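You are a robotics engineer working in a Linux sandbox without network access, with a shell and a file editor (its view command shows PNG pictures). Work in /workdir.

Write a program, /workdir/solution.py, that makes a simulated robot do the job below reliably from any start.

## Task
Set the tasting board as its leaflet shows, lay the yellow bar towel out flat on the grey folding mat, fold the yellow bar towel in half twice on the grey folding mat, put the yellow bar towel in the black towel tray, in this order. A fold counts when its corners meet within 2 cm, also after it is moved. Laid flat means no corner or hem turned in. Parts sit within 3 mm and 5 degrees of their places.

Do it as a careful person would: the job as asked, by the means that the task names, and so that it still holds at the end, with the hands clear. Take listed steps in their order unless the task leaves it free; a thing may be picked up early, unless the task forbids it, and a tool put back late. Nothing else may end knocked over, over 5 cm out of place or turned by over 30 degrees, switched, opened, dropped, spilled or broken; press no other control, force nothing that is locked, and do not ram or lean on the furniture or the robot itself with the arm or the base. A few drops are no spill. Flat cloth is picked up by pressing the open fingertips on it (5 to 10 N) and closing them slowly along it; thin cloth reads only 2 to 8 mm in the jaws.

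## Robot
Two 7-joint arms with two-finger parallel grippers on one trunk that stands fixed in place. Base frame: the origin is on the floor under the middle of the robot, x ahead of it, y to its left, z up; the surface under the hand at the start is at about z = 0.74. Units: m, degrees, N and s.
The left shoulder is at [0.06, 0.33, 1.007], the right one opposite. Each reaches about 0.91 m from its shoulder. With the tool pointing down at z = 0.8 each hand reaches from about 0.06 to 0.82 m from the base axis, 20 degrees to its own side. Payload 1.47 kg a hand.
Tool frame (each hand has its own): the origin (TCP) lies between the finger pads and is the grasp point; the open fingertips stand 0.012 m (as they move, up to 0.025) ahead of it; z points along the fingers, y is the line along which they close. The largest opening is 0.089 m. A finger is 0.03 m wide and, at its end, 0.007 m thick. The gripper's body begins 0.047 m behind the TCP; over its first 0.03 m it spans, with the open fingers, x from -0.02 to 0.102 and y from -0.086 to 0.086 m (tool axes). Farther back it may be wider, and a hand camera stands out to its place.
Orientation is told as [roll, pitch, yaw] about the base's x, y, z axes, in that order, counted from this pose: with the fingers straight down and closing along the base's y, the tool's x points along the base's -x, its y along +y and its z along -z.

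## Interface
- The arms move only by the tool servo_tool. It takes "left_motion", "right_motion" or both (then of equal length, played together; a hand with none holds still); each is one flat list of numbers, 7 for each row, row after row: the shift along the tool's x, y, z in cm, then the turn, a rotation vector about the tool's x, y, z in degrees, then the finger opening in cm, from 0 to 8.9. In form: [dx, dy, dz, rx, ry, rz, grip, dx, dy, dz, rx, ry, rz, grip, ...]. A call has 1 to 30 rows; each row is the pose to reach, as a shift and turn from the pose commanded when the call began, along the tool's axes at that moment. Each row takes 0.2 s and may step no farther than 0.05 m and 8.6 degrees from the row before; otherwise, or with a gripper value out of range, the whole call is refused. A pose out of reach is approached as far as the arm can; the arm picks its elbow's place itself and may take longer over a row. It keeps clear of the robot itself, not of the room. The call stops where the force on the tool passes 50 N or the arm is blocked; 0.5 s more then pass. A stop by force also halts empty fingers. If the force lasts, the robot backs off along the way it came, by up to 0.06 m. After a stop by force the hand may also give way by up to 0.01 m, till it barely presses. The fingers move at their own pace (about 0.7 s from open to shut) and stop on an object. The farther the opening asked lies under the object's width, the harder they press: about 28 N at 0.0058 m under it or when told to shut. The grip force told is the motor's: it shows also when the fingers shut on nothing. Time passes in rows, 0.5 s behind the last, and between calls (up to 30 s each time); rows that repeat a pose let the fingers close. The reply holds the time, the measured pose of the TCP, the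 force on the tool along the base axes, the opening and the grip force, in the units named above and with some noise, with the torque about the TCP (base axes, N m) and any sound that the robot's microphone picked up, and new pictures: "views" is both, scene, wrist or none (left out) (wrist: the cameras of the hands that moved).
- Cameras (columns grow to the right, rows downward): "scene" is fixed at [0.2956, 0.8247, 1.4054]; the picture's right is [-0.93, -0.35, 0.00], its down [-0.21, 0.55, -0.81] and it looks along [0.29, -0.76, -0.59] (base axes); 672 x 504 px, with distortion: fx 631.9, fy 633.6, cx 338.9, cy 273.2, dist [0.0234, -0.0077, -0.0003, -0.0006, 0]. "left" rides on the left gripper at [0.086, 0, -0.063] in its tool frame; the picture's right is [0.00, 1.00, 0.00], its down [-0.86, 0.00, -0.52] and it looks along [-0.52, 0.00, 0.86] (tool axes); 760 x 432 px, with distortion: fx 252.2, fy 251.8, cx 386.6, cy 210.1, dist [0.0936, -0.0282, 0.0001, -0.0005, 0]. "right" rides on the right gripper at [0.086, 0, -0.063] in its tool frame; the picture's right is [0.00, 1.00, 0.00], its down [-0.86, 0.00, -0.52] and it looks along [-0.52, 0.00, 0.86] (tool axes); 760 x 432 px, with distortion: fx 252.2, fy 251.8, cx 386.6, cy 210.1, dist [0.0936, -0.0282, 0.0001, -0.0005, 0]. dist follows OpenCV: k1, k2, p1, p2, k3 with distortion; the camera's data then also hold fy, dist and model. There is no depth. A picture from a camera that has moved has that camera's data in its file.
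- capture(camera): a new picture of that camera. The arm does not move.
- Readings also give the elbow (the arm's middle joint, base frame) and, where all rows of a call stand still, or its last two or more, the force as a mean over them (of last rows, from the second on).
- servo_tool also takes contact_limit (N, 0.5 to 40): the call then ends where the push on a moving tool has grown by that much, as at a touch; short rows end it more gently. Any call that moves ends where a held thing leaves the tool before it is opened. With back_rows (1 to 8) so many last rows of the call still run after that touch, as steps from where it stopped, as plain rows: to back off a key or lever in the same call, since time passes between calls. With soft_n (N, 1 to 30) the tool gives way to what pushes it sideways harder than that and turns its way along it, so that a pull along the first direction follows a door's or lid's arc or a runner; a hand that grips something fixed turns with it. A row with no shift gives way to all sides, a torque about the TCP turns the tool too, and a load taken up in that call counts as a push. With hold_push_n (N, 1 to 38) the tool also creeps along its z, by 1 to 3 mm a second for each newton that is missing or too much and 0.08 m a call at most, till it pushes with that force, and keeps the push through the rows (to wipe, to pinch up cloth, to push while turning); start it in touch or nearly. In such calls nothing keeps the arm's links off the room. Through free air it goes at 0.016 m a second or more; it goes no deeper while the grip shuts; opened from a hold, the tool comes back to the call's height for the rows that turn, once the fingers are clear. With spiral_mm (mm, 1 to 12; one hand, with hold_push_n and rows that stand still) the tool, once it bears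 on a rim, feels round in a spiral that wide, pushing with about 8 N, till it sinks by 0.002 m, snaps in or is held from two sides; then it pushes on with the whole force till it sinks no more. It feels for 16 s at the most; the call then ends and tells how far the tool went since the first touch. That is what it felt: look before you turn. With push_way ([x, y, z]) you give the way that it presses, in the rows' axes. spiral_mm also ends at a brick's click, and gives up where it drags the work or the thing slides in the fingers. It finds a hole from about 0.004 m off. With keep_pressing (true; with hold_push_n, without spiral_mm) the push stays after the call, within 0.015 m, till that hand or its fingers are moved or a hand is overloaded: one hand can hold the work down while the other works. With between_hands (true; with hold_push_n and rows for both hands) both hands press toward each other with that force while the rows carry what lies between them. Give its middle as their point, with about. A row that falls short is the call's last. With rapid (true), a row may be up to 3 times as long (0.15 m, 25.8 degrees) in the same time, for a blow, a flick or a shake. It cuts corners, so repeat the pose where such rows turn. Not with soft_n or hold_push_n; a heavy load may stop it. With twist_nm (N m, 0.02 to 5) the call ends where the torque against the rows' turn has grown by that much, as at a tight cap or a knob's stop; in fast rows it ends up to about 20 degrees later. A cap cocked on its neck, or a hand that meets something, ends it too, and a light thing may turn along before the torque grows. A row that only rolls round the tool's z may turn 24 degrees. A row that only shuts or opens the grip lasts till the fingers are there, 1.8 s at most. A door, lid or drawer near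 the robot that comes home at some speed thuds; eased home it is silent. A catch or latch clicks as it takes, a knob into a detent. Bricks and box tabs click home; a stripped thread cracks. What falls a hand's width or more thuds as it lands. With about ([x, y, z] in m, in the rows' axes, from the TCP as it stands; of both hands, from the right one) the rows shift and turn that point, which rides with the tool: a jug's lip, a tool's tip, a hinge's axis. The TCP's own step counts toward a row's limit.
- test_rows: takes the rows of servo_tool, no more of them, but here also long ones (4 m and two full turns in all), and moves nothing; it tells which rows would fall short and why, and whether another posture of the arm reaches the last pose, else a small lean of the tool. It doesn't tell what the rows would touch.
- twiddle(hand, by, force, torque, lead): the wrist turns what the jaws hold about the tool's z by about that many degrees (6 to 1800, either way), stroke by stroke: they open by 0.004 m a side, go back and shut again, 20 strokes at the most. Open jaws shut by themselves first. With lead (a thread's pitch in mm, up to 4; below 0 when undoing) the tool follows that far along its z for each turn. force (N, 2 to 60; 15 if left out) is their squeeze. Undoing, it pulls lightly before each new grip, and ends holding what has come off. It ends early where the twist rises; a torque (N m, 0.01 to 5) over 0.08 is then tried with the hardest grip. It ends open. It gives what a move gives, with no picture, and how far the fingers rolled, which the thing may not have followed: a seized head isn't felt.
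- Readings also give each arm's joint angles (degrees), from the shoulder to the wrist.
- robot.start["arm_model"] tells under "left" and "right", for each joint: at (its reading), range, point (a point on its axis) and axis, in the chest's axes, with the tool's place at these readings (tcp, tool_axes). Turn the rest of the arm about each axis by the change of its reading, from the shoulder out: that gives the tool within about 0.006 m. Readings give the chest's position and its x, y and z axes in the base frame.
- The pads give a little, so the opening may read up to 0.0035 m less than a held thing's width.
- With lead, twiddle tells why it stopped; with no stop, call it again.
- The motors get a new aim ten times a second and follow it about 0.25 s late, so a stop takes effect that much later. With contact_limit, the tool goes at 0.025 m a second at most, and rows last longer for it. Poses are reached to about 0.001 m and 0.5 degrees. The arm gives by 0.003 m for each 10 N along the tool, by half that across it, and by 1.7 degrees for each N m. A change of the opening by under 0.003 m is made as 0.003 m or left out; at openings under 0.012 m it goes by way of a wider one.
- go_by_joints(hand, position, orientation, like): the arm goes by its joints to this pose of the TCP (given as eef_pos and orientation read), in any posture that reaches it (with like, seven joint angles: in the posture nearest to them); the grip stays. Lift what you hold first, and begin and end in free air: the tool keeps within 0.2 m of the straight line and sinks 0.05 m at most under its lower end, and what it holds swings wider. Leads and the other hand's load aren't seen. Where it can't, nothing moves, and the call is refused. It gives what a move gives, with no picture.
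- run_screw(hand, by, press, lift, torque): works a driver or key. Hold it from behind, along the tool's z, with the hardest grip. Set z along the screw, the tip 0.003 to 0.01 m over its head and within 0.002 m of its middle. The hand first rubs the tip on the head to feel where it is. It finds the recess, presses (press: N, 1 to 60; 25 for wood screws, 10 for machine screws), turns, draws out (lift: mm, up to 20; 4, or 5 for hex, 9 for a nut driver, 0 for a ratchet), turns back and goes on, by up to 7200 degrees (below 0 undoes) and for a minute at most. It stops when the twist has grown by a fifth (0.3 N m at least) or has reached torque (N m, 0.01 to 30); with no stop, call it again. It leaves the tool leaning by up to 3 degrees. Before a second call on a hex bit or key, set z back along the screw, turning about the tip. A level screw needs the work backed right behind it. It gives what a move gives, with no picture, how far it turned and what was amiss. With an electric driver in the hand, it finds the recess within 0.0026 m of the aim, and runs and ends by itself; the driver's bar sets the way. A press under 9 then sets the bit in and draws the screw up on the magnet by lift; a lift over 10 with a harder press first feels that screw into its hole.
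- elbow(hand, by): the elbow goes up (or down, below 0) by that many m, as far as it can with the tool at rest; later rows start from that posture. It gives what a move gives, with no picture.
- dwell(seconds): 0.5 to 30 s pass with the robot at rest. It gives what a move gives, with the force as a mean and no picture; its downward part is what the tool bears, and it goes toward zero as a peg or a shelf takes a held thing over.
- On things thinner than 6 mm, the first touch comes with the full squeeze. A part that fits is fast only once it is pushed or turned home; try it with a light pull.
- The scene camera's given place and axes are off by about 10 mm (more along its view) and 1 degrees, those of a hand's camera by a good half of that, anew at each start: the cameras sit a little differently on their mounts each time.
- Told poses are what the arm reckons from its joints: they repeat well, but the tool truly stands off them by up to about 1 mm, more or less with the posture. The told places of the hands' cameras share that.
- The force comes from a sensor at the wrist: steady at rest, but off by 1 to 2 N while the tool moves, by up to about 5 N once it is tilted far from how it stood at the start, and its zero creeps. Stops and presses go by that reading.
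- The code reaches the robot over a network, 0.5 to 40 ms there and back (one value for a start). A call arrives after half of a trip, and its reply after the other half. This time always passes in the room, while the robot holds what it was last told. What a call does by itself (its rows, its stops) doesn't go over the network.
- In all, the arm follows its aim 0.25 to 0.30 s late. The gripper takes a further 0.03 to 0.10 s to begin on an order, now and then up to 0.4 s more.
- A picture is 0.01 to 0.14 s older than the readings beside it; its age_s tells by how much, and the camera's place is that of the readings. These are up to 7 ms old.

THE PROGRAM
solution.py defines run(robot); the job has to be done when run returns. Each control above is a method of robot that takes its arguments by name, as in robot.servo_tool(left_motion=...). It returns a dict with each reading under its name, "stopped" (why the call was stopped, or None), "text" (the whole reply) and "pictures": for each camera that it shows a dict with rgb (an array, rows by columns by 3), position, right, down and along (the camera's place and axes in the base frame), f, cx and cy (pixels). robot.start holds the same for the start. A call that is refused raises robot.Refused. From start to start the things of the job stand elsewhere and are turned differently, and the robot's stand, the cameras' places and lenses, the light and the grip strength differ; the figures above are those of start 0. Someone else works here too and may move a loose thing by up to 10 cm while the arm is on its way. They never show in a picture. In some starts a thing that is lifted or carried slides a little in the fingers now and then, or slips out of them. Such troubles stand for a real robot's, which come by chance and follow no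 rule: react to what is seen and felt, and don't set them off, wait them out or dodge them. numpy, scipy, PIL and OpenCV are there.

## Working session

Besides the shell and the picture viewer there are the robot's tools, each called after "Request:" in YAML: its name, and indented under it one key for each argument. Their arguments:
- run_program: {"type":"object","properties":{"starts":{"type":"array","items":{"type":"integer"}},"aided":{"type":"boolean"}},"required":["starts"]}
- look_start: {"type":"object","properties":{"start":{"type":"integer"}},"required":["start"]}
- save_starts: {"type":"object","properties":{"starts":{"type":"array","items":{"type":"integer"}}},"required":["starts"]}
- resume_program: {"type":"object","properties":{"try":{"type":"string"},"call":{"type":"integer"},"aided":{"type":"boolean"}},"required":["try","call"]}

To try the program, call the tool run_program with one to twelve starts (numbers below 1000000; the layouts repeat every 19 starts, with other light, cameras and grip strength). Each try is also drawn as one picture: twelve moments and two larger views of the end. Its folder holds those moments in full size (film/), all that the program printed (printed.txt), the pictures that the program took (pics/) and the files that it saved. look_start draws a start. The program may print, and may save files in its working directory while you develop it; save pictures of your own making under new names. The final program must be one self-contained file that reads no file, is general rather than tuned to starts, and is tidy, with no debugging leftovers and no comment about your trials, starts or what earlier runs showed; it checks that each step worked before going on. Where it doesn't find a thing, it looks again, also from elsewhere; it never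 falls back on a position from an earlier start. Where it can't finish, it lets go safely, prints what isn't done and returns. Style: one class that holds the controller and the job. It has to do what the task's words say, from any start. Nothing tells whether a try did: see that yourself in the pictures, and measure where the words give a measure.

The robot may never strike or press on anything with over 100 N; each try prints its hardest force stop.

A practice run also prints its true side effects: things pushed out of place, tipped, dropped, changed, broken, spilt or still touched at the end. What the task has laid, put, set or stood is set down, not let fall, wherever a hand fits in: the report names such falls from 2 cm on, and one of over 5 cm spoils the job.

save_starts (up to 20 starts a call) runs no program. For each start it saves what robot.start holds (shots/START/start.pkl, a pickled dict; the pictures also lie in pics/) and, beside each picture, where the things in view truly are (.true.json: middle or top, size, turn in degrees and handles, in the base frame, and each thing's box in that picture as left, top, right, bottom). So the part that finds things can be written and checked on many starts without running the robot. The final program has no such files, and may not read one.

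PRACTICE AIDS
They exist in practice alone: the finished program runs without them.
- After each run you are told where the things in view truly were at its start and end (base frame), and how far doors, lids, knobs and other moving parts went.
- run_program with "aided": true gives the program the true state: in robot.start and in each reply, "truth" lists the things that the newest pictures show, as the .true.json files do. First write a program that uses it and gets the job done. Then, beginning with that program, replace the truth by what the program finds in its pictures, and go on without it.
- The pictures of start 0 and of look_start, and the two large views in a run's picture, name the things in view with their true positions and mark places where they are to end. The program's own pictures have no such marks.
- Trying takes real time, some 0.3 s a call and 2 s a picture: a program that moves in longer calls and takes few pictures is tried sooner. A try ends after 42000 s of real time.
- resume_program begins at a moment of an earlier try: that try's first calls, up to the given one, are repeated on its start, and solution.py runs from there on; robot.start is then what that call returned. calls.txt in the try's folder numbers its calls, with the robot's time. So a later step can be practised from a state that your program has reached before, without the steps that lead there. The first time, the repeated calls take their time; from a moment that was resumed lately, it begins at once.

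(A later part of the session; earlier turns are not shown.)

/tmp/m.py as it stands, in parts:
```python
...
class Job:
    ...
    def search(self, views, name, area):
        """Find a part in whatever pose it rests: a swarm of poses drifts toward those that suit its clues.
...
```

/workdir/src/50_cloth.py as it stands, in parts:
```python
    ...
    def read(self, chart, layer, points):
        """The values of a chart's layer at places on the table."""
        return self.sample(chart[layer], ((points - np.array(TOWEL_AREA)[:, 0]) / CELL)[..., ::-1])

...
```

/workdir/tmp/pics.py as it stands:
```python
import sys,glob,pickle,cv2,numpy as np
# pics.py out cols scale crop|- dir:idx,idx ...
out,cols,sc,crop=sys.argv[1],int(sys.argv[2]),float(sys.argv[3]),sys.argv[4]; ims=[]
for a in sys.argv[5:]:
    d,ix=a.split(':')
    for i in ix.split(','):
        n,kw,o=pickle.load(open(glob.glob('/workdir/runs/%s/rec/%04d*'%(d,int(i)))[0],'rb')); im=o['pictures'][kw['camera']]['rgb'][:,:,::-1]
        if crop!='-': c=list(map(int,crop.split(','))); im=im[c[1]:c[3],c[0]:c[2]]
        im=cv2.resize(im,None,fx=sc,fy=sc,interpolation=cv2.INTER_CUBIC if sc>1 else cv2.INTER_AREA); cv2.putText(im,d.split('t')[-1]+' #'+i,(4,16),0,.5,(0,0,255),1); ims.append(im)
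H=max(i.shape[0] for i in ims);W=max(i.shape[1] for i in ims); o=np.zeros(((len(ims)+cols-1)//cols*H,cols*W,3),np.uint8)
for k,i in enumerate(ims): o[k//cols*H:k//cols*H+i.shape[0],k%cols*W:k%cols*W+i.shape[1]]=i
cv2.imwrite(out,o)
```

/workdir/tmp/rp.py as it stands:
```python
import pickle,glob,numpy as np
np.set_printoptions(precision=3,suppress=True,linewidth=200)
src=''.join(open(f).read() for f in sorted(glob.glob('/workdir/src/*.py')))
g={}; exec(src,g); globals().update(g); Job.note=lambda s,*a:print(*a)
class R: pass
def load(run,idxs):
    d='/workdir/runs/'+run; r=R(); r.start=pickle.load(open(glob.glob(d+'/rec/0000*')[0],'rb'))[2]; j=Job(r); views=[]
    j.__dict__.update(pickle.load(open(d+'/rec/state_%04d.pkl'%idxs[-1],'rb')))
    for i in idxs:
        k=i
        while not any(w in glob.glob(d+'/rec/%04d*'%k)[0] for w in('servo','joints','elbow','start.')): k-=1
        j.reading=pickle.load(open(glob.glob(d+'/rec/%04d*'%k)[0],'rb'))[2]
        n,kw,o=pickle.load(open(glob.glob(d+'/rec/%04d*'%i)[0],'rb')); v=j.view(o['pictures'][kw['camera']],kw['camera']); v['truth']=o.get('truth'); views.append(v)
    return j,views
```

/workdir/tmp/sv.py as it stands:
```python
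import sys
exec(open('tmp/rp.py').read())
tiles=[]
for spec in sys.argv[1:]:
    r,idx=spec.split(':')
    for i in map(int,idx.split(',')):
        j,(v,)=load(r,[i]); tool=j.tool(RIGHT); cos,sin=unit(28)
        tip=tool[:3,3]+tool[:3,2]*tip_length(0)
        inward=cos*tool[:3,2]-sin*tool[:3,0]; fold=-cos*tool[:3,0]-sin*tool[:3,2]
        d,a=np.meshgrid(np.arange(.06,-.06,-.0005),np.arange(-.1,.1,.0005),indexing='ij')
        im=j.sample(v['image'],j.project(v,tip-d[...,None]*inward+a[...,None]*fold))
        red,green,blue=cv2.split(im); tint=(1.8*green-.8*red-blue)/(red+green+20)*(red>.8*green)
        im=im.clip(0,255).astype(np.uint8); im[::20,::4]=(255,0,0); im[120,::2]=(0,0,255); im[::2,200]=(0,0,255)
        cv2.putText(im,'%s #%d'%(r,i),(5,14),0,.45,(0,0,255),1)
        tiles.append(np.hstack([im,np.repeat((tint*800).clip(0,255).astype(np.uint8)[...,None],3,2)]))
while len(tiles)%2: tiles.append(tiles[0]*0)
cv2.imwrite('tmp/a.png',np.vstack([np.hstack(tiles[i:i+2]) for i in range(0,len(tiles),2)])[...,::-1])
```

Request:
run_program:
  starts: [518,480,499,500,481,521,478,489,490,513,514,491]
  aided: true

```text
start 518: the program ran to its end; ended at 470 s after 206 calls; force stops 0; side effects: none; picture: runs/179_start518/film.png
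truly, at the start (base frame, m): tasting board middle [0.421, 0.146, 0.752], turned -84.0 degrees; orange tasting cup middle [0.258, 0.206, 0.766], turned 91.0 degrees; orange name sign middle [0.282, 0.427, 0.78], turned -8.0 degrees; green tasting cup middle [0.234, 0.364, 0.766], turned -144.0 degrees; green name sign middle [0.314, 0.289, 0.78], turned 112.0 degrees; purple tasting cup middle [0.261, 0.136, 0.766], turned 3.0 degrees; purple name sign middle [0.318, 0.133, 0.78], turned -104.0 degrees; cocoa shaker middle [0.342, 0.428, 0.769], turned -96.0 degrees; yellow bar towel middle [0.634, -0.071, 0.744], its own corners [[0.592, 0.116, 0.741], [0.657, -0.024, 0.743], [0.652, -0.153, 0.743], [0.588, 0.05, 0.742]], 44% lying open; grey folding mat top [0.37, -0.15, 0.74], turned 90.0 degrees; black towel tray inside top [0.62, 0.305, 0.744], turned 90.0 degrees; black towel tray middle [0.62, 0.305, 0.752], turned -90.0 degrees
truly, at the end (base frame, m): tasting board middle [0.409, 0.181, 0.752], turned -82.0 degrees; orange tasting cup middle [0.258, 0.206, 0.766], turned 91.0 degrees; orange name sign middle [0.282, 0.427, 0.78], turned -8.0 degrees; green tasting cup middle [0.234, 0.364, 0.766], turned -144.0 degrees; green name sign middle [0.314, 0.289, 0.78], turned 112.0 degrees; purple tasting cup middle [0.261, 0.136, 0.766], turned 3.0 degrees; purple name sign middle [0.318, 0.133, 0.78], turned -104.0 degrees; cocoa shaker middle [0.342, 0.428, 0.769], turned -96.0 degrees; yellow bar towel middle [0.619, 0.306, 0.749], its own corners [[0.689, 0.4, 0.752], [0.685, 0.401, 0.746], [0.686, 0.399, 0.746], [0.682, 0.397, 0.745]], 26% lying open; grey folding mat top [0.37, -0.15, 0.74], turned 90.0 degrees; black towel tray inside top [0.62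, 0.305, 0.744], turned 90.0 degrees; orange t-shirt middle [0.36, -0.555, 0.749], its own corners (two of the hem, then the upper outer ends) [[0.388, -0.539, 0.748], [0.466, -0.461, 0.755], [0.44, -0.779, 0.741], [0.461, -0.488, 0.748]], the middle of its top edge [0.484, -0.524, 0.742], 46% lying open; black towel tray middle [0.62, 0.305, 0.752], turned -90.0 degrees

start 480: the program ran to its end; ended at 476 s after 207 calls; force stops 0; side effects: none; picture: runs/179_start480/film.png
truly, at the start (base frame, m): tasting board middle [0.421, 0.145, 0.752], turned -84.0 degrees; orange tasting cup middle [0.258, 0.206, 0.766], turned 91.0 degrees; orange name sign middle [0.282, 0.427, 0.78], turned -8.0 degrees; green tasting cup middle [0.235, 0.364, 0.766], turned -144.0 degrees; green name sign middle [0.314, 0.289, 0.78], turned 112.0 degrees; purple tasting cup middle [0.261, 0.136, 0.766], turned 3.0 degrees; purple name sign middle [0.318, 0.133, 0.78], turned -104.0 degrees; cocoa shaker middle [0.342, 0.428, 0.769], turned -96.0 degrees; yellow bar towel middle [0.634, -0.072, 0.744], its own corners [[0.592, 0.116, 0.741], [0.657, -0.024, 0.743], [0.652, -0.154, 0.743], [0.588, 0.049, 0.742]], 44% lying open; grey folding mat top [0.37, -0.15, 0.74], turned 90.0 degrees; black towel tray inside top [0.62, 0.305, 0.744], turned 90.0 degrees; black towel tray middle [0.62, 0.305, 0.752], turned -90.0 degrees
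truly, at the end (base frame, m): tasting board middle [0.409, 0.181, 0.752], turned -83.0 degrees; orange tasting cup middle [0.258, 0.206, 0.766], turned 91.0 degrees; orange name sign middle [0.282, 0.427, 0.78], turned -8.0 degrees; green tasting cup middle [0.235, 0.364, 0.766], turned -144.0 degrees; green name sign middle [0.314, 0.289, 0.78], turned 112.0 degrees; purple tasting cup middle [0.261, 0.136, 0.766], turned 3.0 degrees; purple name sign middle [0.318, 0.133, 0.78], turned -104.0 degrees; cocoa shaker middle [0.342, 0.428, 0.769], turned -96.0 degrees; yellow bar towel middle [0.62, 0.308, 0.749], its own corners [[0.69, 0.401, 0.752], [0.69, 0.4, 0.746], [0.686, 0.4, 0.746], [0.685, 0.398, 0.745]], 27% lying open; grey folding mat top [0.37, -0.15, 0.74], turned 90.0 degrees; black towel tray inside top [0.62, 0.305, 0.744], turned 90.0 degrees; orange t-shirt middle [0.36, -0.555, 0.749], its own corners (two of the hem, then the upper outer ends) [[0.388, -0.54, 0.748], [0.465, -0.461, 0.755], [0.44, -0.78, 0.741], [0.461, -0.488, 0.748]], the middle of its top edge [0.484, -0.525, 0.742], 46% lying open; black towel tray middle [0.62, 0.305, 0.752], turned -90.0 degrees

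start 499: the program ran to its end; ended at 446 s after 194 calls; force stops 0; side effects: none; picture: runs/179_start499/film.png
truly, at the start (base frame, m): tasting board middle [0.421, 0.145, 0.752], turned -84.0 degrees; orange tasting cup middle [0.258, 0.206, 0.766], turned 91.0 degrees; orange name sign middle [0.282, 0.427, 0.78], turned -8.0 degrees; green tasting cup middle [0.235, 0.364, 0.766], turned -144.0 degrees; green name sign middle [0.314, 0.289, 0.78], turned 112.0 degrees; purple tasting cup middle [0.261, 0.136, 0.766], turned 3.0 degrees; purple name sign middle [0.318, 0.133, 0.78], turned -104.0 degrees; cocoa shaker middle [0.342, 0.428, 0.769], turned -96.0 degrees; yellow bar towel middle [0.634, -0.072, 0.744], its own corners [[0.592, 0.116, 0.741], [0.657, -0.024, 0.743], [0.652, -0.154, 0.743], [0.588, 0.049, 0.742]], 44% lying open; grey folding mat top [0.37, -0.15, 0.74], turned 90.0 degrees; black towel tray inside top [0.62, 0.305, 0.744], turned 90.0 degrees; black towel tray middle [0.62, 0.305, 0.752], turned -90.0 degrees
truly, at the end (base frame, m): tasting board middle [0.409, 0.182, 0.752], turned -83.0 degrees; orange tasting cup middle [0.258, 0.206, 0.766], turned 91.0 degrees; orange name sign middle [0.282, 0.427, 0.78], turned -8.0 degrees; green tasting cup middle [0.235, 0.364, 0.766], turned -144.0 degrees; green name sign middle [0.314, 0.289, 0.78], turned 112.0 degrees; purple tasting cup middle [0.261, 0.136, 0.766], turned 3.0 degrees; purple name sign middle [0.318, 0.133, 0.78], turned -104.0 degrees; cocoa shaker middle [0.342, 0.428, 0.769], turned -96.0 degrees; yellow bar towel middle [0.619, 0.32, 0.75], its own corners [[0.689, 0.413, 0.754], [0.687, 0.413, 0.753], [0.687, 0.411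, 0.746], [0.688, 0.408, 0.745]], 26% lying open; grey folding mat top [0.37, -0.15, 0.74], turned 90.0 degrees; black towel tray inside top [0.62, 0.305, 0.744], turned 90.0 degrees; orange t-shirt middle [0.36, -0.555, 0.749], its own corners (two of the hem, then the upper outer ends) [[0.388, -0.54, 0.748], [0.465, -0.461, 0.755], [0.44, -0.78, 0.741], [0.461, -0.488, 0.748]], the middle of its top edge [0.484, -0.525, 0.742], 46% lying open; black towel tray middle [0.62, 0.305, 0.752], turned -90.0 degrees

start 500: the program ran to its end; ended at 428 s after 188 calls; force stops 0; side effects: none; picture: runs/179_start500/film.png
truly, at the start (base frame, m): tasting board middle [0.515, 0.138, 0.752], turned -86.0 degrees; orange tasting cup middle [0.405, 0.16, 0.766], turned 90.0 degrees; orange name sign middle [0.317, 0.201, 0.78], turned 88.0 degrees; green tasting cup middle [0.399, 0.271, 0.766], turned 36.0 degrees; green name sign middle [0.315, 0.119, 0.78], turned -28.0 degrees; purple tasting cup middle [0.337, 0.366, 0.766], turned 32.0 degrees; purple name sign middle [0.382, 0.072, 0.78], turned 135.0 degrees; cocoa shaker middle [0.328, 0.055, 0.769], turned 174.0 degrees; yellow bar towel middle [0.711, -0.095, 0.744], its own corners [[0.67, 0.093, 0.741], [0.736, -0.049, 0.743], [0.727, -0.177, 0.743], [0.666, 0.026, 0.742]], 44% lying open; grey folding mat top [0.47, -0.2, 0.74], turned 90.0 degrees; black towel tray inside top [0.72, 0.255, 0.744], turned 90.0 degrees; black towel tray middle [0.72, 0.255, 0.752], turned -90.0 degrees
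truly, at the end (base frame, m): tasting board middle [0.515, 0.138, 0.752], turned -86.0 degrees; orange tasting cup middle [0.405, 0.16, 0.766], turned 90.0 degrees; orange name sign middle [0.317, 0.201, 0.78], turned 88.0 degrees; green tasting cup middle [0.399, 0.271, 0.766], turned 36.0 degrees; green name sign middle [0.315, 0.119, 0.78], turned -28.0 degrees; purple tasting cup middle [0.337, 0.366, 0.766], turned 32.0 degrees; purple name sign middle [0.382, 0.072, 0.78], turned 135.0 degrees; cocoa shaker middle [0.328, 0.055, 0.769], turned 174.0 degrees; yellow bar towel middle [0.718, 0.255, 0.749], its own corners [[0.784, 0.355, 0.751], [0.777, 0.353, 0.753], [0.778, 0.35, 0.746], [0.777, 0.348, 0.745]], 26% lying open; grey folding mat top [0.47, -0.2, 0.74], turned 90.0 degrees; black towel tray inside top [0.72, 0.255, 0.744], turned 90.0 degrees; black towel tray middle [0.72, 0.255, 0.752], turned -90.0 degrees; orange t-shirt middle [0.46, -0.605, 0.749], its own corners (two of the hem, then the upper outer ends) [[0.488, -0.589, 0.748], [0.566, -0.511, 0.755], [0.54, -0.829, 0.741], [0.561, -0.538, 0.748]], the middle of its top edge [0.584, -0.574, 0.742], 46% lying open

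start 481: the program ran to its end; ended at 436 s after 187 calls; force stops 0; side effects: none; picture: runs/179_start481/film.png
truly, at the start (base frame, m): tasting board middle [0.515, 0.138, 0.752], turned -86.0 degrees; orange tasting cup middle [0.405, 0.16, 0.766], turned 90.0 degrees; orange name sign middle [0.317, 0.201, 0.78], turned 88.0 degrees; green tasting cup middle [0.399, 0.271, 0.766], turned 36.0 degrees; green name sign middle [0.315, 0.119, 0.78], turned -28.0 degrees; purple tasting cup middle [0.337, 0.366, 0.766], turned 32.0 degrees; purple name sign middle [0.382, 0.072, 0.78], turned 135.0 degrees; cocoa shaker middle [0.328, 0.055, 0.769], turned 174.0 degrees; yellow bar towel middle [0.711, -0.095, 0.744], its own corners [[0.67, 0.093, 0.741], [0.736, -0.049, 0.743], [0.727, -0.177, 0.743], [0.666, 0.026, 0.742]], 44% lying open; grey folding mat top [0.47, -0.2, 0.74], turned 90.0 degrees; black towel tray inside top [0.72, 0.255, 0.744], turned 90.0 degrees; black towel tray middle [0.72, 0.255, 0.752], turned -90.0 degrees
truly, at the end (base frame, m): tasting board middle [0.515, 0.138, 0.752], turned -86.0 degrees; orange tasting cup middle [0.405, 0.16, 0.766], turned 90.0 degrees; orange name sign middle [0.317, 0.201, 0.78], turned 88.0 degrees; green tasting cup middle [0.399, 0.271, 0.766], turned 36.0 degrees; green name sign middle [0.315, 0.119, 0.78], turned -28.0 degrees; purple tasting cup middle [0.337, 0.366, 0.766], turned 32.0 degrees; purple name sign middle [0.382, 0.072, 0.78], turned 135.0 degrees; cocoa shaker middle [0.328, 0.055, 0.769], turned 174.0 degrees; yellow bar towel middle [0.719, 0.263, 0.749], its own corners [[0.788, 0.356, 0.757], [0.786, 0.341, 0.749], [0.788, 0.355, 0.747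], [0.788, 0.353, 0.745]], 26% lying open; grey folding mat top [0.47, -0.2, 0.74], turned 90.0 degrees; black towel tray inside top [0.72, 0.255, 0.744], turned 90.0 degrees; black towel tray middle [0.72, 0.255, 0.752], turned -90.0 degrees; orange t-shirt middle [0.46, -0.605, 0.749], its own corners (two of the hem, then the upper outer ends) [[0.488, -0.589, 0.748], [0.566, -0.511, 0.755], [0.54, -0.829, 0.741], [0.561, -0.538, 0.748]], the middle of its top edge [0.584, -0.574, 0.742], 46% lying open

start 521: the program ran to its end; ended at 455 s after 200 calls; force stops 0; side effects: none; picture: runs/179_start521/film.png
truly, at the start (base frame, m): tasting board middle [0.465, 0.11, 0.752], turned 91.0 degrees; orange tasting cup middle [0.345, 0.154, 0.766], turned 91.0 degrees; orange name sign middle [0.254, 0.303, 0.78], turned 66.0 degrees; green tasting cup middle [0.35, 0.36, 0.766], turned 62.0 degrees; green name sign middle [0.287, 0.183, 0.78], turned -108.0 degrees; purple tasting cup middle [0.352, 0.242, 0.766], turned 69.0 degrees; purple name sign middle [0.3, 0.071, 0.78], turned -131.0 degrees; cocoa shaker middle [0.363, 0.087, 0.769], turned 92.0 degrees; yellow bar towel middle [0.706, -0.099, 0.744], its own corners [[0.659, 0.087, 0.741], [0.73, -0.049, 0.743], [0.726, -0.18, 0.743], [0.657, 0.02, 0.742]], 44% lying open; grey folding mat top [0.42, -0.2, 0.74], turned 90.0 degrees; black towel tray inside top [0.67, 0.255, 0.744], turned 90.0 degrees; black towel tray middle [0.67, 0.255, 0.752], turned -90.0 degrees
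truly, at the end (base frame, m): tasting board middle [0.469, 0.154, 0.752], turned 87.0 degrees; orange tasting cup middle [0.345, 0.154, 0.766], turned 91.0 degrees; orange name sign middle [0.254, 0.303, 0.78], turned 66.0 degrees; green tasting cup middle [0.35, 0.36, 0.766], turned 62.0 degrees; green name sign middle [0.287, 0.183, 0.78], turned -108.0 degrees; purple tasting cup middle [0.352, 0.242, 0.766], turned 69.0 degrees; purple name sign middle [0.3, 0.071, 0.78], turned -131.0 degrees; cocoa shaker middle [0.363, 0.087, 0.769], turned 92.0 degrees; yellow bar towel middle [0.672, 0.254, 0.75], its own corners [[0.729, 0.362, 0.748], [0.727, 0.358, 0.748], [0.729, 0.348, 0.745], [0.721, 0.343, 0.745]], 25% lying open; grey folding mat top [0.42, -0.2, 0.74], turned 90.0 degrees; black towel tray inside top [0.67, 0.255, 0.744], turned 90.0 degrees; orange t-shirt middle [0.41, -0.605, 0.749], its own corners (two of the hem, then the upper outer ends) [[0.438, -0.589, 0.748], [0.516, -0.511, 0.755], [0.49, -0.829, 0.741], [0.511, -0.538, 0.748]], the middle of its top edge [0.534, -0.574, 0.742], 46% lying open; black towel tray middle [0.67, 0.255, 0.752], turned -90.0 degrees

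start 478: the program ran to its end; ended at 404 s after 175 calls; force stops 0; side effects: none; picture: runs/179_start478/film.png
truly, at the start (base frame, m): tasting board middle [0.471, 0.235, 0.752], turned -89.0 degrees; orange tasting cup middle [0.348, 0.096, 0.766], turned -114.0 degrees; orange name sign middle [0.29, 0.218, 0.78], turned -66.0 degrees; green tasting cup middle [0.356, 0.356, 0.766], turned -153.0 degrees; green name sign middle [0.263, 0.101, 0.78], turned -82.0 degrees; purple tasting cup middle [0.363, 0.274, 0.766], turned 71.0 degrees; purple name sign middle [0.356, 0.208, 0.78], turned -173.0 degrees; cocoa shaker middle [0.347, 0.162, 0.769], turned -97.0 degrees; yellow bar towel middle [0.669, -0.118, 0.744], its own corners [[0.645, 0.073, 0.741], [0.698, -0.072, 0.743], [0.678, -0.203, 0.743], [0.635, 0.007, 0.742]], 43% lying open; grey folding mat top [0.42, -0.2, 0.74], turned 90.0 degrees; black towel tray inside top [0.67, 0.255, 0.744], turned 90.0 degrees; black towel tray middle [0.67, 0.255, 0.752], turned -90.0 degrees
truly, at the end (base frame, m): tasting board middle [0.471, 0.235, 0.752], turned -89.0 degrees; orange tasting cup middle [0.348, 0.096, 0.766], turned -114.0 degrees; orange name sign middle [0.29, 0.218, 0.78], turned -66.0 degrees; green tasting cup middle [0.356, 0.356, 0.766], turned -153.0 degrees; green name sign middle [0.263, 0.101, 0.78], turned -82.0 degrees; purple tasting cup middle [0.363, 0.274, 0.766], turned 71.0 degrees; purple name sign middle [0.356, 0.208, 0.78], turned -173.0 degrees; cocoa shaker middle [0.347, 0.162, 0.769], turned -97.0 degrees; yellow bar towel middle [0.67, 0.257, 0.749], its own corners [[0.737, 0.352, 0.753], [0.735, 0.352, 0.752], [0.739,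 0.348, 0.746], [0.74, 0.347, 0.745]], 26% lying open; grey folding mat top [0.42, -0.2, 0.74], turned 90.0 degrees; black towel tray inside top [0.67, 0.255, 0.744], turned 90.0 degrees; orange t-shirt middle [0.41, -0.605, 0.749], its own corners (two of the hem, then the upper outer ends) [[0.438, -0.59, 0.748], [0.516, -0.511, 0.755], [0.49, -0.83, 0.741], [0.511, -0.538, 0.748]], the middle of its top edge [0.534, -0.575, 0.742], 46% lying open; black towel tray middle [0.67, 0.255, 0.752], turned -90.0 degrees

start 489: the program ran to its end; ended at 470 s after 206 calls; force stops 0; side effects: none; picture: runs/179_start489/film.png
truly, at the start (base frame, m): tasting board middle [0.489, 0.162, 0.752], turned -85.0 degrees; orange tasting cup middle [0.283, 0.397, 0.766], turned -84.0 degrees; orange name sign middle [0.321, 0.263, 0.78], turned 1.0 degrees; green tasting cup middle [0.29, 0.081, 0.766], turned 174.0 degrees; green name sign middle [0.362, 0.133, 0.78], turned 158.0 degrees; purple tasting cup middle [0.359, 0.21, 0.766], turned 85.0 degrees; purple name sign middle [0.273, 0.32, 0.78], turned -104.0 degrees; cocoa shaker middle [0.353, 0.076, 0.769], turned -56.0 degrees; yellow bar towel middle [0.676, -0.089, 0.744], its own corners [[0.638, 0.101, 0.741], [0.703, -0.044, 0.743], [0.692, -0.173, 0.743], [0.632, 0.033, 0.742]], 44% lying open; grey folding mat top [0.42, -0.2, 0.74], turned 90.0 degrees; black towel tray inside top [0.67, 0.255, 0.744], turned 90.0 degrees; black towel tray middle [0.67, 0.255, 0.752], turned -90.0 degrees
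truly, at the end (base frame, m): tasting board middle [0.489, 0.162, 0.752], turned -85.0 degrees; orange tasting cup middle [0.283, 0.397, 0.766], turned -84.0 degrees; orange name sign middle [0.321, 0.263, 0.78], turned 1.0 degrees; green tasting cup middle [0.29, 0.081, 0.766], turned 174.0 degrees; green name sign middle [0.362, 0.133, 0.78], turned 158.0 degrees; purple tasting cup middle [0.359, 0.21, 0.766], turned 85.0 degrees; purple name sign middle [0.273, 0.32, 0.78], turned -104.0 degrees; cocoa shaker middle [0.353, 0.076, 0.769], turned -56.0 degrees; yellow bar towel middle [0.677, 0.259, 0.749], its own corners [[0.735, 0.357, 0.755], [0.735, 0.356, 0.749], [0.739, 0.357, 0.747], [0.74, 0.358, 0.745]], 27% lying open; grey folding mat top [0.42, -0.2, 0.74], turned 90.0 degrees; black towel tray inside top [0.67, 0.255, 0.744], turned 90.0 degrees; orange t-shirt middle [0.41, -0.605, 0.749], its own corners (two of the hem, then the upper outer ends) [[0.438, -0.59, 0.748], [0.516, -0.511, 0.755], [0.49, -0.83, 0.741], [0.511, -0.538, 0.748]], the middle of its top edge [0.534, -0.575, 0.742], 46% lying open; black towel tray middle [0.67, 0.255, 0.752], turned -90.0 degrees

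start 490: the program ran to its end; ended at 453 s after 198 calls; force stops 0; side effects: none; picture: runs/179_start490/film.png
truly, at the start (base frame, m): tasting board middle [0.427, 0.114, 0.752], turned 83.0 degrees; orange tasting cup middle [0.428, 0.308, 0.766], turned -7.0 degrees; orange name sign middle [0.234, 0.349, 0.78], turned -15.0 degrees; green tasting cup middle [0.41, 0.382, 0.766], turned -86.0 degrees; green name sign middle [0.223, 0.194, 0.78], turned -130.0 degrees; purple tasting cup middle [0.265, 0.286, 0.766], turned 77.0 degrees; purple name sign middle [0.267, 0.117, 0.78], turned 54.0 degrees; cocoa shaker middle [0.35, 0.406, 0.769], turned -18.0 degrees; yellow bar towel middle [0.656, -0.049, 0.744], its own corners [[0.609, 0.137, 0.741], [0.68, 0.001, 0.743], [0.676, -0.13, 0.743], [0.607, 0.07, 0.742]], 44% lying open; grey folding mat top [0.37, -0.15, 0.74], turned 90.0 degrees; black towel tray inside top [0.62, 0.305, 0.744], turned 90.0 degrees; black towel tray middle [0.62, 0.305, 0.752], turned -90.0 degrees; leaflet middle [0.884, 0.25, 0.873], turned -90.0 degrees
truly, at the end (base frame, m): tasting board middle [0.439, 0.161, 0.752], turned 79.0 degrees; orange tasting cup middle [0.43, 0.315, 0.766], turned -9.0 degrees; orange name sign middle [0.234, 0.349, 0.78], turned -15.0 degrees; green tasting cup middle [0.41, 0.382, 0.766], turned -86.0 degrees; green name sign middle [0.223, 0.194, 0.78], turned -130.0 degrees; purple tasting cup middle [0.265, 0.286, 0.766], turned 77.0 degrees; purple name sign middle [0.267, 0.117, 0.78], turned 54.0 degrees; cocoa shaker middle [0.35, 0.406, 0.769], turned -18.0 degrees; yellow bar towel middle [0.624, 0.304, 0.75], its own corners [[0.688, 0.404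, 0.754], [0.688, 0.396, 0.753], [0.688, 0.402, 0.746], [0.684, 0.397, 0.745]], 26% lying open; grey folding mat top [0.37, -0.15, 0.74], turned 90.0 degrees; black towel tray inside top [0.62, 0.305, 0.744], turned 90.0 degrees; orange t-shirt middle [0.36, -0.555, 0.749], its own corners (two of the hem, then the upper outer ends) [[0.388, -0.539, 0.748], [0.466, -0.461, 0.755], [0.44, -0.779, 0.741], [0.461, -0.488, 0.748]], the middle of its top edge [0.484, -0.524, 0.742], 46% lying open; black towel tray middle [0.62, 0.305, 0.752], turned -90.0 degrees

start 513: the program ran to its end; ended at 442 s after 190 calls; force stops 0; side effects: none; picture: runs/179_start513/film.png
truly, at the start (base frame, m): tasting board middle [0.52, 0.164, 0.752], turned -94.0 degrees; orange tasting cup middle [0.397, 0.114, 0.766], turned 87.0 degrees; orange name sign middle [0.336, 0.132, 0.78], turned -95.0 degrees; green tasting cup middle [0.402, 0.278, 0.766], turned 32.0 degrees; green name sign middle [0.297, 0.344, 0.78], turned 101.0 degrees; purple tasting cup middle [0.405, 0.195, 0.766], turned 90.0 degrees; purple name sign middle [0.54, 0.342, 0.78], turned 102.0 degrees; cocoa shaker middle [0.329, 0.018, 0.769], turned 163.0 degrees; yellow bar towel middle [0.714, -0.174, 0.745], its own corners [[0.669, 0.012, 0.741], [0.736, -0.127, 0.743], [0.73, -0.258, 0.744], [0.666, -0.054, 0.742]], 44% lying open; grey folding mat top [0.47, -0.25, 0.74], turned 90.0 degrees; black towel tray inside top [0.72, 0.205, 0.744], turned 90.0 degrees; black towel tray middle [0.72, 0.205, 0.752], turned -90.0 degrees; leaflet middle [0.984, 0.15, 0.873], turned -90.0 degrees
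truly, at the end (base frame, m): tasting board middle [0.52, 0.164, 0.752], turned -94.0 degrees; orange tasting cup middle [0.397, 0.114, 0.766], turned 87.0 degrees; orange name sign middle [0.336, 0.132, 0.78], turned -95.0 degrees; green tasting cup middle [0.402, 0.278, 0.766], turned 32.0 degrees; green name sign middle [0.297, 0.344, 0.78], turned 101.0 degrees; purple tasting cup middle [0.405, 0.195, 0.766], turned 90.0 degrees; purple name sign middle [0.54, 0.342, 0.78], turned 102.0 degrees; cocoa shaker middle [0.329, 0.018, 0.769], turned 163.0 degrees; yellow bar towel middle [0.72, 0.215, 0.749], its own corners [[0.785, 0.313, 0.753], [0.783, 0.311, 0.752], [0.788, 0.308, 0.745], [0.766, 0.292, 0.745]], 27% lying open; grey folding mat top [0.47, -0.25, 0.74], turned 90.0 degrees; black towel tray inside top [0.72, 0.205, 0.744], turned 90.0 degrees; black towel tray middle [0.72, 0.205, 0.752], turned -90.0 degrees; orange t-shirt middle [0.46, -0.655, 0.749], its own corners (two of the hem, then the upper outer ends) [[0.488, -0.64, 0.748], [0.566, -0.561, 0.755], [0.54, -0.88, 0.741], [0.561, -0.588, 0.748]], the middle of its top edge [0.584, -0.625, 0.742], 46% lying open

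start 514: the program ran to its end; ended at 462 s after 206 calls; force stops 0; side effects: none; picture: runs/179_start514/film.png
truly, at the start (base frame, m): tasting board middle [0.486, 0.126, 0.752], turned -95.0 degrees; orange tasting cup middle [0.372, 0.125, 0.766], turned 72.0 degrees; orange name sign middle [0.267, 0.203, 0.78], turned -82.0 degrees; green tasting cup middle [0.36, 0.414, 0.766], turned -180.0 degrees; green name sign middle [0.285, 0.272, 0.78], turned -74.0 degrees; purple tasting cup middle [0.36, 0.227, 0.766], turned 176.0 degrees; purple name sign middle [0.366, 0.337, 0.78], turned 46.0 degrees; cocoa shaker middle [0.277, 0.091, 0.769], turned 9.0 degrees; yellow bar towel middle [0.683, -0.099, 0.744], its own corners [[0.646, 0.089, 0.741], [0.708, -0.055, 0.743], [0.695, -0.186, 0.744], [0.64, 0.023, 0.742]], 44% lying open; grey folding mat top [0.42, -0.2, 0.74], turned 90.0 degrees; black towel tray inside top [0.67, 0.255, 0.744], turned 90.0 degrees; black towel tray middle [0.67, 0.255, 0.752], turned -90.0 degrees
truly, at the end (base frame, m): tasting board middle [0.483, 0.152, 0.752], turned -94.0 degrees; orange tasting cup middle [0.372, 0.125, 0.766], turned 72.0 degrees; orange name sign middle [0.267, 0.203, 0.78], turned -82.0 degrees; green tasting cup middle [0.36, 0.414, 0.766], turned -180.0 degrees; green name sign middle [0.285, 0.272, 0.78], turned -74.0 degrees; purple tasting cup middle [0.36, 0.227, 0.766], turned 176.0 degrees; purple name sign middle [0.366, 0.337, 0.78], turned 46.0 degrees; cocoa shaker middle [0.277, 0.091, 0.769], turned 9.0 degrees; yellow bar towel middle [0.666, 0.261, 0.749], its own corners [[0.738, 0.355, 0.756], [0.734, 0.354, 0.754], [0.738, 0.35, 0.746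], [0.735, 0.347, 0.745]], 26% lying open; grey folding mat top [0.42, -0.2, 0.74], turned 90.0 degrees; black towel tray inside top [0.67, 0.255, 0.744], turned 90.0 degrees; orange t-shirt middle [0.41, -0.605, 0.749], its own corners (two of the hem, then the upper outer ends) [[0.438, -0.589, 0.748], [0.516, -0.511, 0.755], [0.49, -0.829, 0.741], [0.511, -0.538, 0.748]], the middle of its top edge [0.534, -0.574, 0.742], 46% lying open; black towel tray middle [0.67, 0.255, 0.752], turned -90.0 degrees; leaflet middle [0.924, 0.201, 0.873], turned -89.0 degrees

start 491: the program ran to its end; ended at 412 s after 180 calls; force stops 0; side effects: none; picture: runs/179_start491/film.png
truly, at the start (base frame, m): tasting board middle [0.489, 0.273, 0.752], turned 92.0 degrees; orange tasting cup middle [0.264, 0.115, 0.766], turned -138.0 degrees; orange name sign middle [0.507, 0.086, 0.78], turned 172.0 degrees; green tasting cup middle [0.373, 0.264, 0.766], turned 33.0 degrees; green name sign middle [0.357, 0.387, 0.78], turned -99.0 degrees; purple tasting cup middle [0.281, 0.226, 0.766], turned -60.0 degrees; purple name sign middle [0.292, 0.314, 0.78], turned -128.0 degrees; cocoa shaker middle [0.372, 0.192, 0.769], turned 0.0 degrees; yellow bar towel middle [0.667, -0.129, 0.744], its own corners [[0.613, 0.055, 0.741], [0.685, -0.08, 0.743], [0.687, -0.212, 0.743], [0.612, -0.012, 0.742]], 44% lying open; grey folding mat top [0.42, -0.2, 0.74], turned 90.0 degrees; black towel tray inside top [0.67, 0.255, 0.744], turned 90.0 degrees; black towel tray middle [0.67, 0.255, 0.752], turned -90.0 degrees
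truly, at the end (base frame, m): tasting board middle [0.489, 0.273, 0.752], turned 92.0 degrees; orange tasting cup middle [0.264, 0.115, 0.766], turned -138.0 degrees; orange name sign middle [0.507, 0.086, 0.78], turned 172.0 degrees; green tasting cup middle [0.373, 0.264, 0.766], turned 33.0 degrees; green name sign middle [0.357, 0.387, 0.78], turned -99.0 degrees; purple tasting cup middle [0.281, 0.226, 0.766], turned -60.0 degrees; purple name sign middle [0.292, 0.314, 0.78], turned -128.0 degrees; cocoa shaker middle [0.372, 0.192, 0.769], turned 0.0 degrees; yellow bar towel middle [0.671, 0.257, 0.749], its own corners [[0.742, 0.352, 0.75], [0.74, 0.352, 0.746], [0.737, 0.349, 0.746], [0.737, 0.348, 0.745]], 27% lying open; grey folding mat top [0.42, -0.2, 0.74], turned 90.0 degrees; black towel tray inside top [0.67, 0.255, 0.744], turned 90.0 degrees; orange t-shirt middle [0.41, -0.605, 0.749], its own corners (two of the hem, then the upper outer ends) [[0.438, -0.589, 0.748], [0.516, -0.511, 0.755], [0.49, -0.829, 0.741], [0.511, -0.538, 0.748]], the middle of its top edge [0.534, -0.574, 0.742], 46% lying open; black towel tray middle [0.67, 0.255, 0.752], turned -90.0 degrees; leaflet middle [0.925, 0.198, 0.873], turned -89.0 degrees
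```

```bash
cd /workdir; cat tmp/reg.txt; cat > tmp/cs.py <<'E'
import glob,re,json,sys,numpy as np
np.set_printoptions(precision=1,suppress=True,linewidth=200)
def mx(e): return int(np.linalg.norm(e[:,None]-e,axis=2).max())
for d in sorted(sum((glob.glob('runs/%s*'%p) for p in sys.argv[1:]),[])):
    L=open(d+'/log.txt').read().split('\n')
    def C(k):
        while not re.search(r'(\[\[.*\]\])',L[k]): k-=1
        return np.array(json.loads(re.search(r'(\[\[.*\]\])',L[k]).group(1)))
    s=int(d.split('start')[1]); cl=[]
    for i,l in enumerate(L):
        if ' lifter ' in l: cl=[]; h=C(i)
        if ' clasp ' in l: cl.append(l.split()[2])
        if ' overhang ' in l:
            c=C(i); f=next((k for k in range(i,len(L)) if 'FOLD' in L[k]),None)
            if f is None: continue
            e=C(f); nips=[x.split()[2] for x in L[f:] if ' nip ' in x]; z=C(len(L)-1)
            print(d[5:8],s,'L%2d'%(s%19),'h %d %d'%(np.linalg.norm(h[0]-h[1]),np.linalg.norm(h[2]-h[3])),'cl',cl,'z',c[:2,2],'oh',l.split('overhang')[1],'A,B,D-C',*[(e[k]-e[2])[:2] for k in (0,1,3)],'max',mx(e),'nip',nips,'end',mx(z),*[(z[k]-z[2])[:2] for k in (0,1,3)])
E
python tmp/cs.py 179 | tr -d "'"; python tmp/sv.py $(for d in runs/179*; do echo ${d#runs/}:$(grep -B1 overhang $d/log.txt | head -1 | cut -d' ' -f1 | tr -d '#'); done)
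```

```text
1016 6
179 478 L 3 h 11 12 cl [2.4] z [958 953] oh  [18.5 33.5] A,B,D-C [-1  3] [-6  0] [0 3] max 15 nip [7.2] end 9 [-2  4] [-4  4] [ 1 -1]
179 480 L 5 h 12 10 cl [2.8] z [946 941] oh  [ 8.5 20. ] A,B,D-C [5 1] [ 5 -3] [-1  2] max 10 nip [8.0, 7.6] end 9 [4 1] [4 0] [-1 -2]
179 481 L 6 h 11 11 cl [2.9] z [953 937] oh  [15.5 27.5] A,B,D-C [-1  1] [ -4 -12] [1 1] max 19 nip [8.4, 7.7] end 17 [0 1] [ -2 -14] [ 0 -2]
179 489 L14 h 12 11 cl [2.9] z [953 949] oh  [18.  28.5] A,B,D-C [-1 -3] [-6 -5] [-4  2] max 17 nip [7.2] end 11 [-4  0] [-4 -1] [1 1]
179 490 L15 h 15 6 cl [2.4] z [945 941] oh  [ 5.5 20. ] A,B,D-C [ 2 -1] [ 2 -8] [ 2 -6] max 9 nip [8.0, 7.6] end 12 [0 2] [ 0 -6] [-4 -5]
179 491 L16 h 14 2 cl [2.8] z [960 951] oh  [18. 34.] A,B,D-C [4 4] [-2  1] [3 0] max 10 nip [8.0, 8.0, 7.6] end 8 [5 3] [3 3] [ 0 -1]
179 499 L 5 h 13 14 cl [2.7] z [946 944] oh  [ 4. 21.] A,B,D-C [-1  4] [-3 -2] [1 0] max 10 nip [8.2, 7.5] end 10 [2 2] [0 2] [ 1 -3]
179 500 L 6 h 10 8 cl [2.3] z [958 949] oh  [19. 35.] A,B,D-C [1 2] [-2 -3] [-1  1] max 16 nip [7.6] end 11 [6 5] [-1  3] [-1 -2]
179 513 L 0 h 10 9 cl [3.3] z [953 950] oh  [17.  31.5] A,B,D-C [-3  2] [-7 -1] [1 2] max 11 nip [7.2] end 29 [-3  5] [-5  3] [-22 -16]
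179 514 L 1 h 13 11 cl [2.8] z [947 945] oh  [17. 28.] A,B,D-C [-5  5] [-9 -1] [-1 -1] max 21 nip [8.0, 7.7] end 13 [0 5] [-4  4] [-3 -3]
179 518 L 5 h 13 11 cl [2.9] z [945 940] oh  [ 6. 18.] A,B,D-C [0 2] [0 0] [ 0 -2] max 8 nip [8.1, 7.2] end 10 [3 1] [-1  2] [-4 -2]
179 521 L 8 h 13 7 cl [2.4] z [956 955] oh  [18. 34.] A,B,D-C [-4  7] [-5  1] [-1  1] max 20 nip [10.8, 4.0] end 20 [ 0 14] [-2 10] [-8 -5]
```

View /workdir/tmp/a.png

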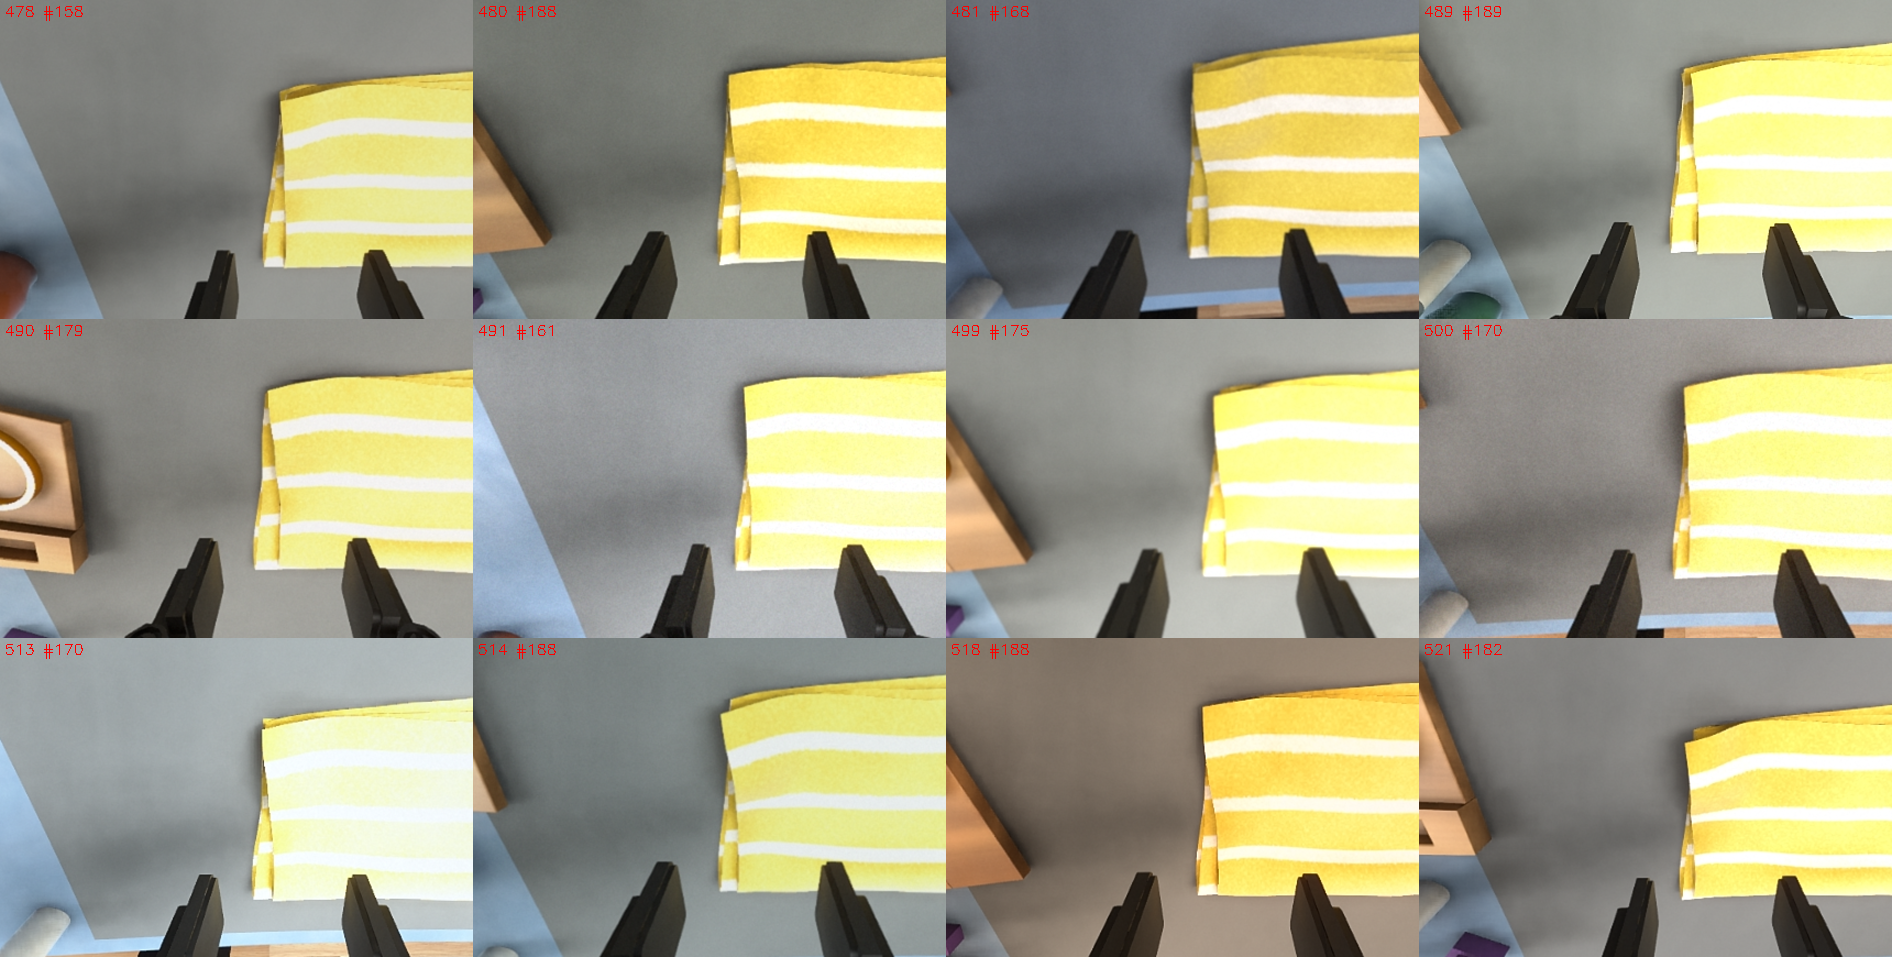

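```bash
cd /workdir; for d in runs/179*; do echo "== $d"; n=$(grep -n "overhang" $d/log.txt | head -1 | cut -d: -f1); sed -n "$((n+1))p" $d/log.txt | cut -c1-120; done; for s in 513 521; do n=$(grep -n "middles" runs/179_start$s/log.txt | head -1 | cut -d: -f1); sed -n "$((n-4)),\$p" runs/179_start$s/log.txt | cut -c1-150; done
```

```text
== runs/179_start478
#152 look right [[485,-101,756],[480,-104,749],[486,-104,748],[486,-101,741]] top 763 open 0.26 d 9 7 15 6 8 10
== runs/179_start480
#183 look right [[489,-77,749],[489,-81,745],[484,-78,746],[483,-76,741]] top 771 open 0.27 d 5 5 10 5 5 8
== runs/179_start481
#162 look right [[486,-115,760],[483,-128,747],[487,-116,752],[488,-115,741]] top 771 open 0.27 d 18 11 19 13 8 15
== runs/179_start489
#183 look right [[486,-102,757],[481,-104,748],[487,-99,748],[483,-97,741]] top 762 open 0.27 d 10 8 17 7 9 10
== runs/179_start490
#174 look right [[489,-85,749],[489,-92,748],[487,-84,744],[489,-90,742]] top 770 open 0.27 d 7 6 8 9 5 6
== runs/179_start491
#155 look right [[493,-96,751],[487,-99,743],[489,-100,743],[492,-100,741]] top 770 open 0.26 d 10 3 10 2 9 5
== runs/179_start499
#170 look right [[486,-76,750],[484,-82,750],[487,-80,748],[488,-80,741]] top 769 open 0.27 d 6 7 10 4 4 10
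== runs/179_start500
#164 look right [[490,-122,757],[487,-127,753],[489,-124,745],[488,-123,741]] top 775 open 0.26 d 7 4 16 8 12 12
== runs/179_start513
#164 look right [[484,-148,751],[480,-151,748],[487,-150,745],[488,-148,741]] top 770 open 0.26 d 5 4 10 7 7 11
== runs/179_start514
#182 look right [[482,-102,761],[478,-108,753],[487,-107,747],[486,-108,741]] top 772 open 0.27 d 10 6 21 10 15 14
== runs/179_start518
#182 look right [[486,-75,748],[486,-77,747],[486,-77,745],[486,-79,741]] top 764 open 0.27 d 2 4 8 2 3 6
== runs/179_start521
#176 look right [[484,-102,760],[483,-108,754],[488,-109,743],[487,-108,741]] top 768 open 0.26 d 8 2 20 12 18 13
#119 look right [[336,-464,741],[604,-470,749],[613,-61,741],[347,-57,750]] top 750 open 1.0 d 268 266 407 409 489 486
  t254 flat? blunt [2.035 2.035 0.621 2.   ] misfit [-1.783  0.072  1.76   1.741  9.645]
#121 look left [[336,-464,741],[604,-470,749],[613,-61,741],[347,-57,750]] top 750 open 1.0 d 268 266 407 409 489 486
#122 look right [[336,-464,741],[604,-470,749],[613,-61,741],[347,-57,750]] top 750 open 1.0 d 268 266 407 409 489 486
  t259 middles {'left': array([ 0.48 , -0.047]), 'right': array([ 0.472, -0.463])}
  t280 gather [2.4, 2.4]
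#133 look right [[483,-464,744],[490,-459,750],[486,-52,750],[485,-51,741]] top 758 open 0.53 d 10 9 413 407 412 408
  t298 FOLD [-2.656  0.952  0.328 13.329  3.958]
#135 look left [[483,-464,744],[490,-459,750],[486,-52,750],[485,-51,741]] top 758 open 0.53 d 10 9 413 407 412 408
  t312 lifter 0.58 2.4
  t336 clasp 3.3
#152 look left [[474,-456,953],[482,-420,950],[486,-151,750],[486,-150,741]] top 959 open 0.36 d 37 9 372 335 366 341
  t355 goal [ 485.972 -150.646] 173.631
#154 look left [[474,-456,953],[482,-420,950],[486,-151,750],[486,-150,741]] top 959 open 0.36 d 37 9 372 335 366 341
  t359 overhang [17.  31.5]
#164 look right [[484,-148,751],[480,-151,748],[487,-150,745],[488,-148,741]] top 770 open 0.26 d 5 4 10 7 7 11
  t387 FOLD [-5.198 -3.399  5.496  0.916  6.691]
  t387 in tray size [145.322 214.585] 287.48
#168 look left [[484,-148,751],[480,-151,748],[487,-150,745],[488,-148,741]] top 770 open 0.26 d 5 4 10 7 7 11
#170 look left [[484,-148,751],[480,-151,748],[487,-150,745],[488,-148,741]] top 770 open 0.26 d 5 4 10 7 7 11
  t407 nip 7.2
  t410 hems [ 426.2   -146.992] 92.083 7.0 6.0
  t425 towed 88.606 6.0
  t430 set 9.055
#186 look left [[785,313,753],[783,311,752],[788,308,745],[766,292,745]] top 775 open 0.27 d 3 27 29 9 9 26
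  t439 in tray size [144.644 212.802] 285.28
#189 look left [[785,313,753],[783,311,752],[788,308,745],[766,292,745]] top 775 open 0.27 d 3 27 29 9 9 26
#190 S end [780 306 749] al [  7   5   2 -14] lat [-5 -3 -8 14] z [13 12  5  5] max 29 w 88.8 88.8 F [-0.1  0.1  0.4] tray [0.72, 0.205]
#130 look right [[288,-415,741],[553,-410,749],[553,-6,743],[285,-1,742]] top 750 open 1.0 d 265 268 414 404 487 489
  t279 flat? blunt [ 2.728  2.728 -0.101  3.435] misfit [-0.336 -3.464 -0.838  1.105  9.653]
#132 look left [[288,-415,741],[553,-410,749],[553,-6,743],[285,-1,742]] top 750 open 1.0 d 265 268 414 404 487 489
#133 look right [[288,-415,741],[553,-410,749],[553,-6,743],[285,-1,742]] top 750 open 1.0 d 265 268 414 404 487 489
  t284 middles {'left': array([0.419, 0.009]), 'right': array([ 0.418, -0.405])}
  t299 gather [2.4, 2.7]
#144 look right [[480,-430,744],[488,-422,751],[484,-17,751],[484,-15,744]] top 758 open 0.52 d 13 7 415 405 413 407
  t317 FOLD [-3.66  -0.657 -1.612  8.663  4.862]
#146 look left [[480,-430,744],[488,-422,751],[484,-17,751],[484,-15,744]] top 758 open 0.52 d 13 7 415 405 413 407
  t331 lifter 1.68 2.4
  t350 clasp 2.4
#163 look left [[470,-409,956],[483,-375,955],[487,-111,751],[487,-109,744]] top 963 open 0.35 d 36 7 367 333 362 339
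  t370 goal [ 487.479 -108.153] 173.636
#165 look left [[470,-409,956],[483,-375,955],[487,-111,751],[487,-109,744]] top 962 open 0.35 d 36 7 367 333 362 339
  t374 overhang [18. 34.]
#176 look right [[484,-102,760],[483,-108,754],[488,-109,743],[487,-108,741]] top 768 open 0.26 d 8 2 20 12 18 13
  t404 FOLD [-3.84  -2.041  6.17  -3.936  2.444]
  t404 in tray size [143.875 212.732] 279.08
#180 look left [[484,-102,760],[483,-108,754],[488,-109,743],[487,-108,741]] top 768 open 0.26 d 8 2 20 12 18 13
#182 look left [[484,-102,760],[483,-108,754],[488,-109,743],[487,-108,741]] top 768 open 0.26 d 8 2 20 12 18 13
  t425 nip 10.8
  t426 nip 4.0
  t429 hems [ 428.055 -103.33 ] 92.386 11.0 4.0
  t442 towed 88.869 4.0
  t447 set 10.155
#197 look left [[729,362,748],[727,358,748],[729,348,745],[721,343,745]] top 771 open 0.25 d 4 9 20 10 14 16
  t454 in tray size [143.934 212.186] 287.36
#199 look left [[729,362,748],[727,358,748],[729,348,745],[721,343,745]] top 771 open 0.25 d 4 9 20 10 14 16
#200 S end [726 353 746] al [  9   5  -5 -10] lat [-2  0 -2  6] z [8 8 5 5] max 20 w 88.8 88.8 F [ 0.  -0.5  0. ] tray [0.67, 0.255]
```

```bash
cd /workdir && python tmp/pics.py tmp/a.png 4 1.1 130,40,560,330 $(for d in runs/179*; do echo ${d#runs/}:$(grep -B1 " nip " $d/log.txt | head -1 | cut -d' ' -f1 | tr -d '#'); done)
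```

```text
(no output)
```

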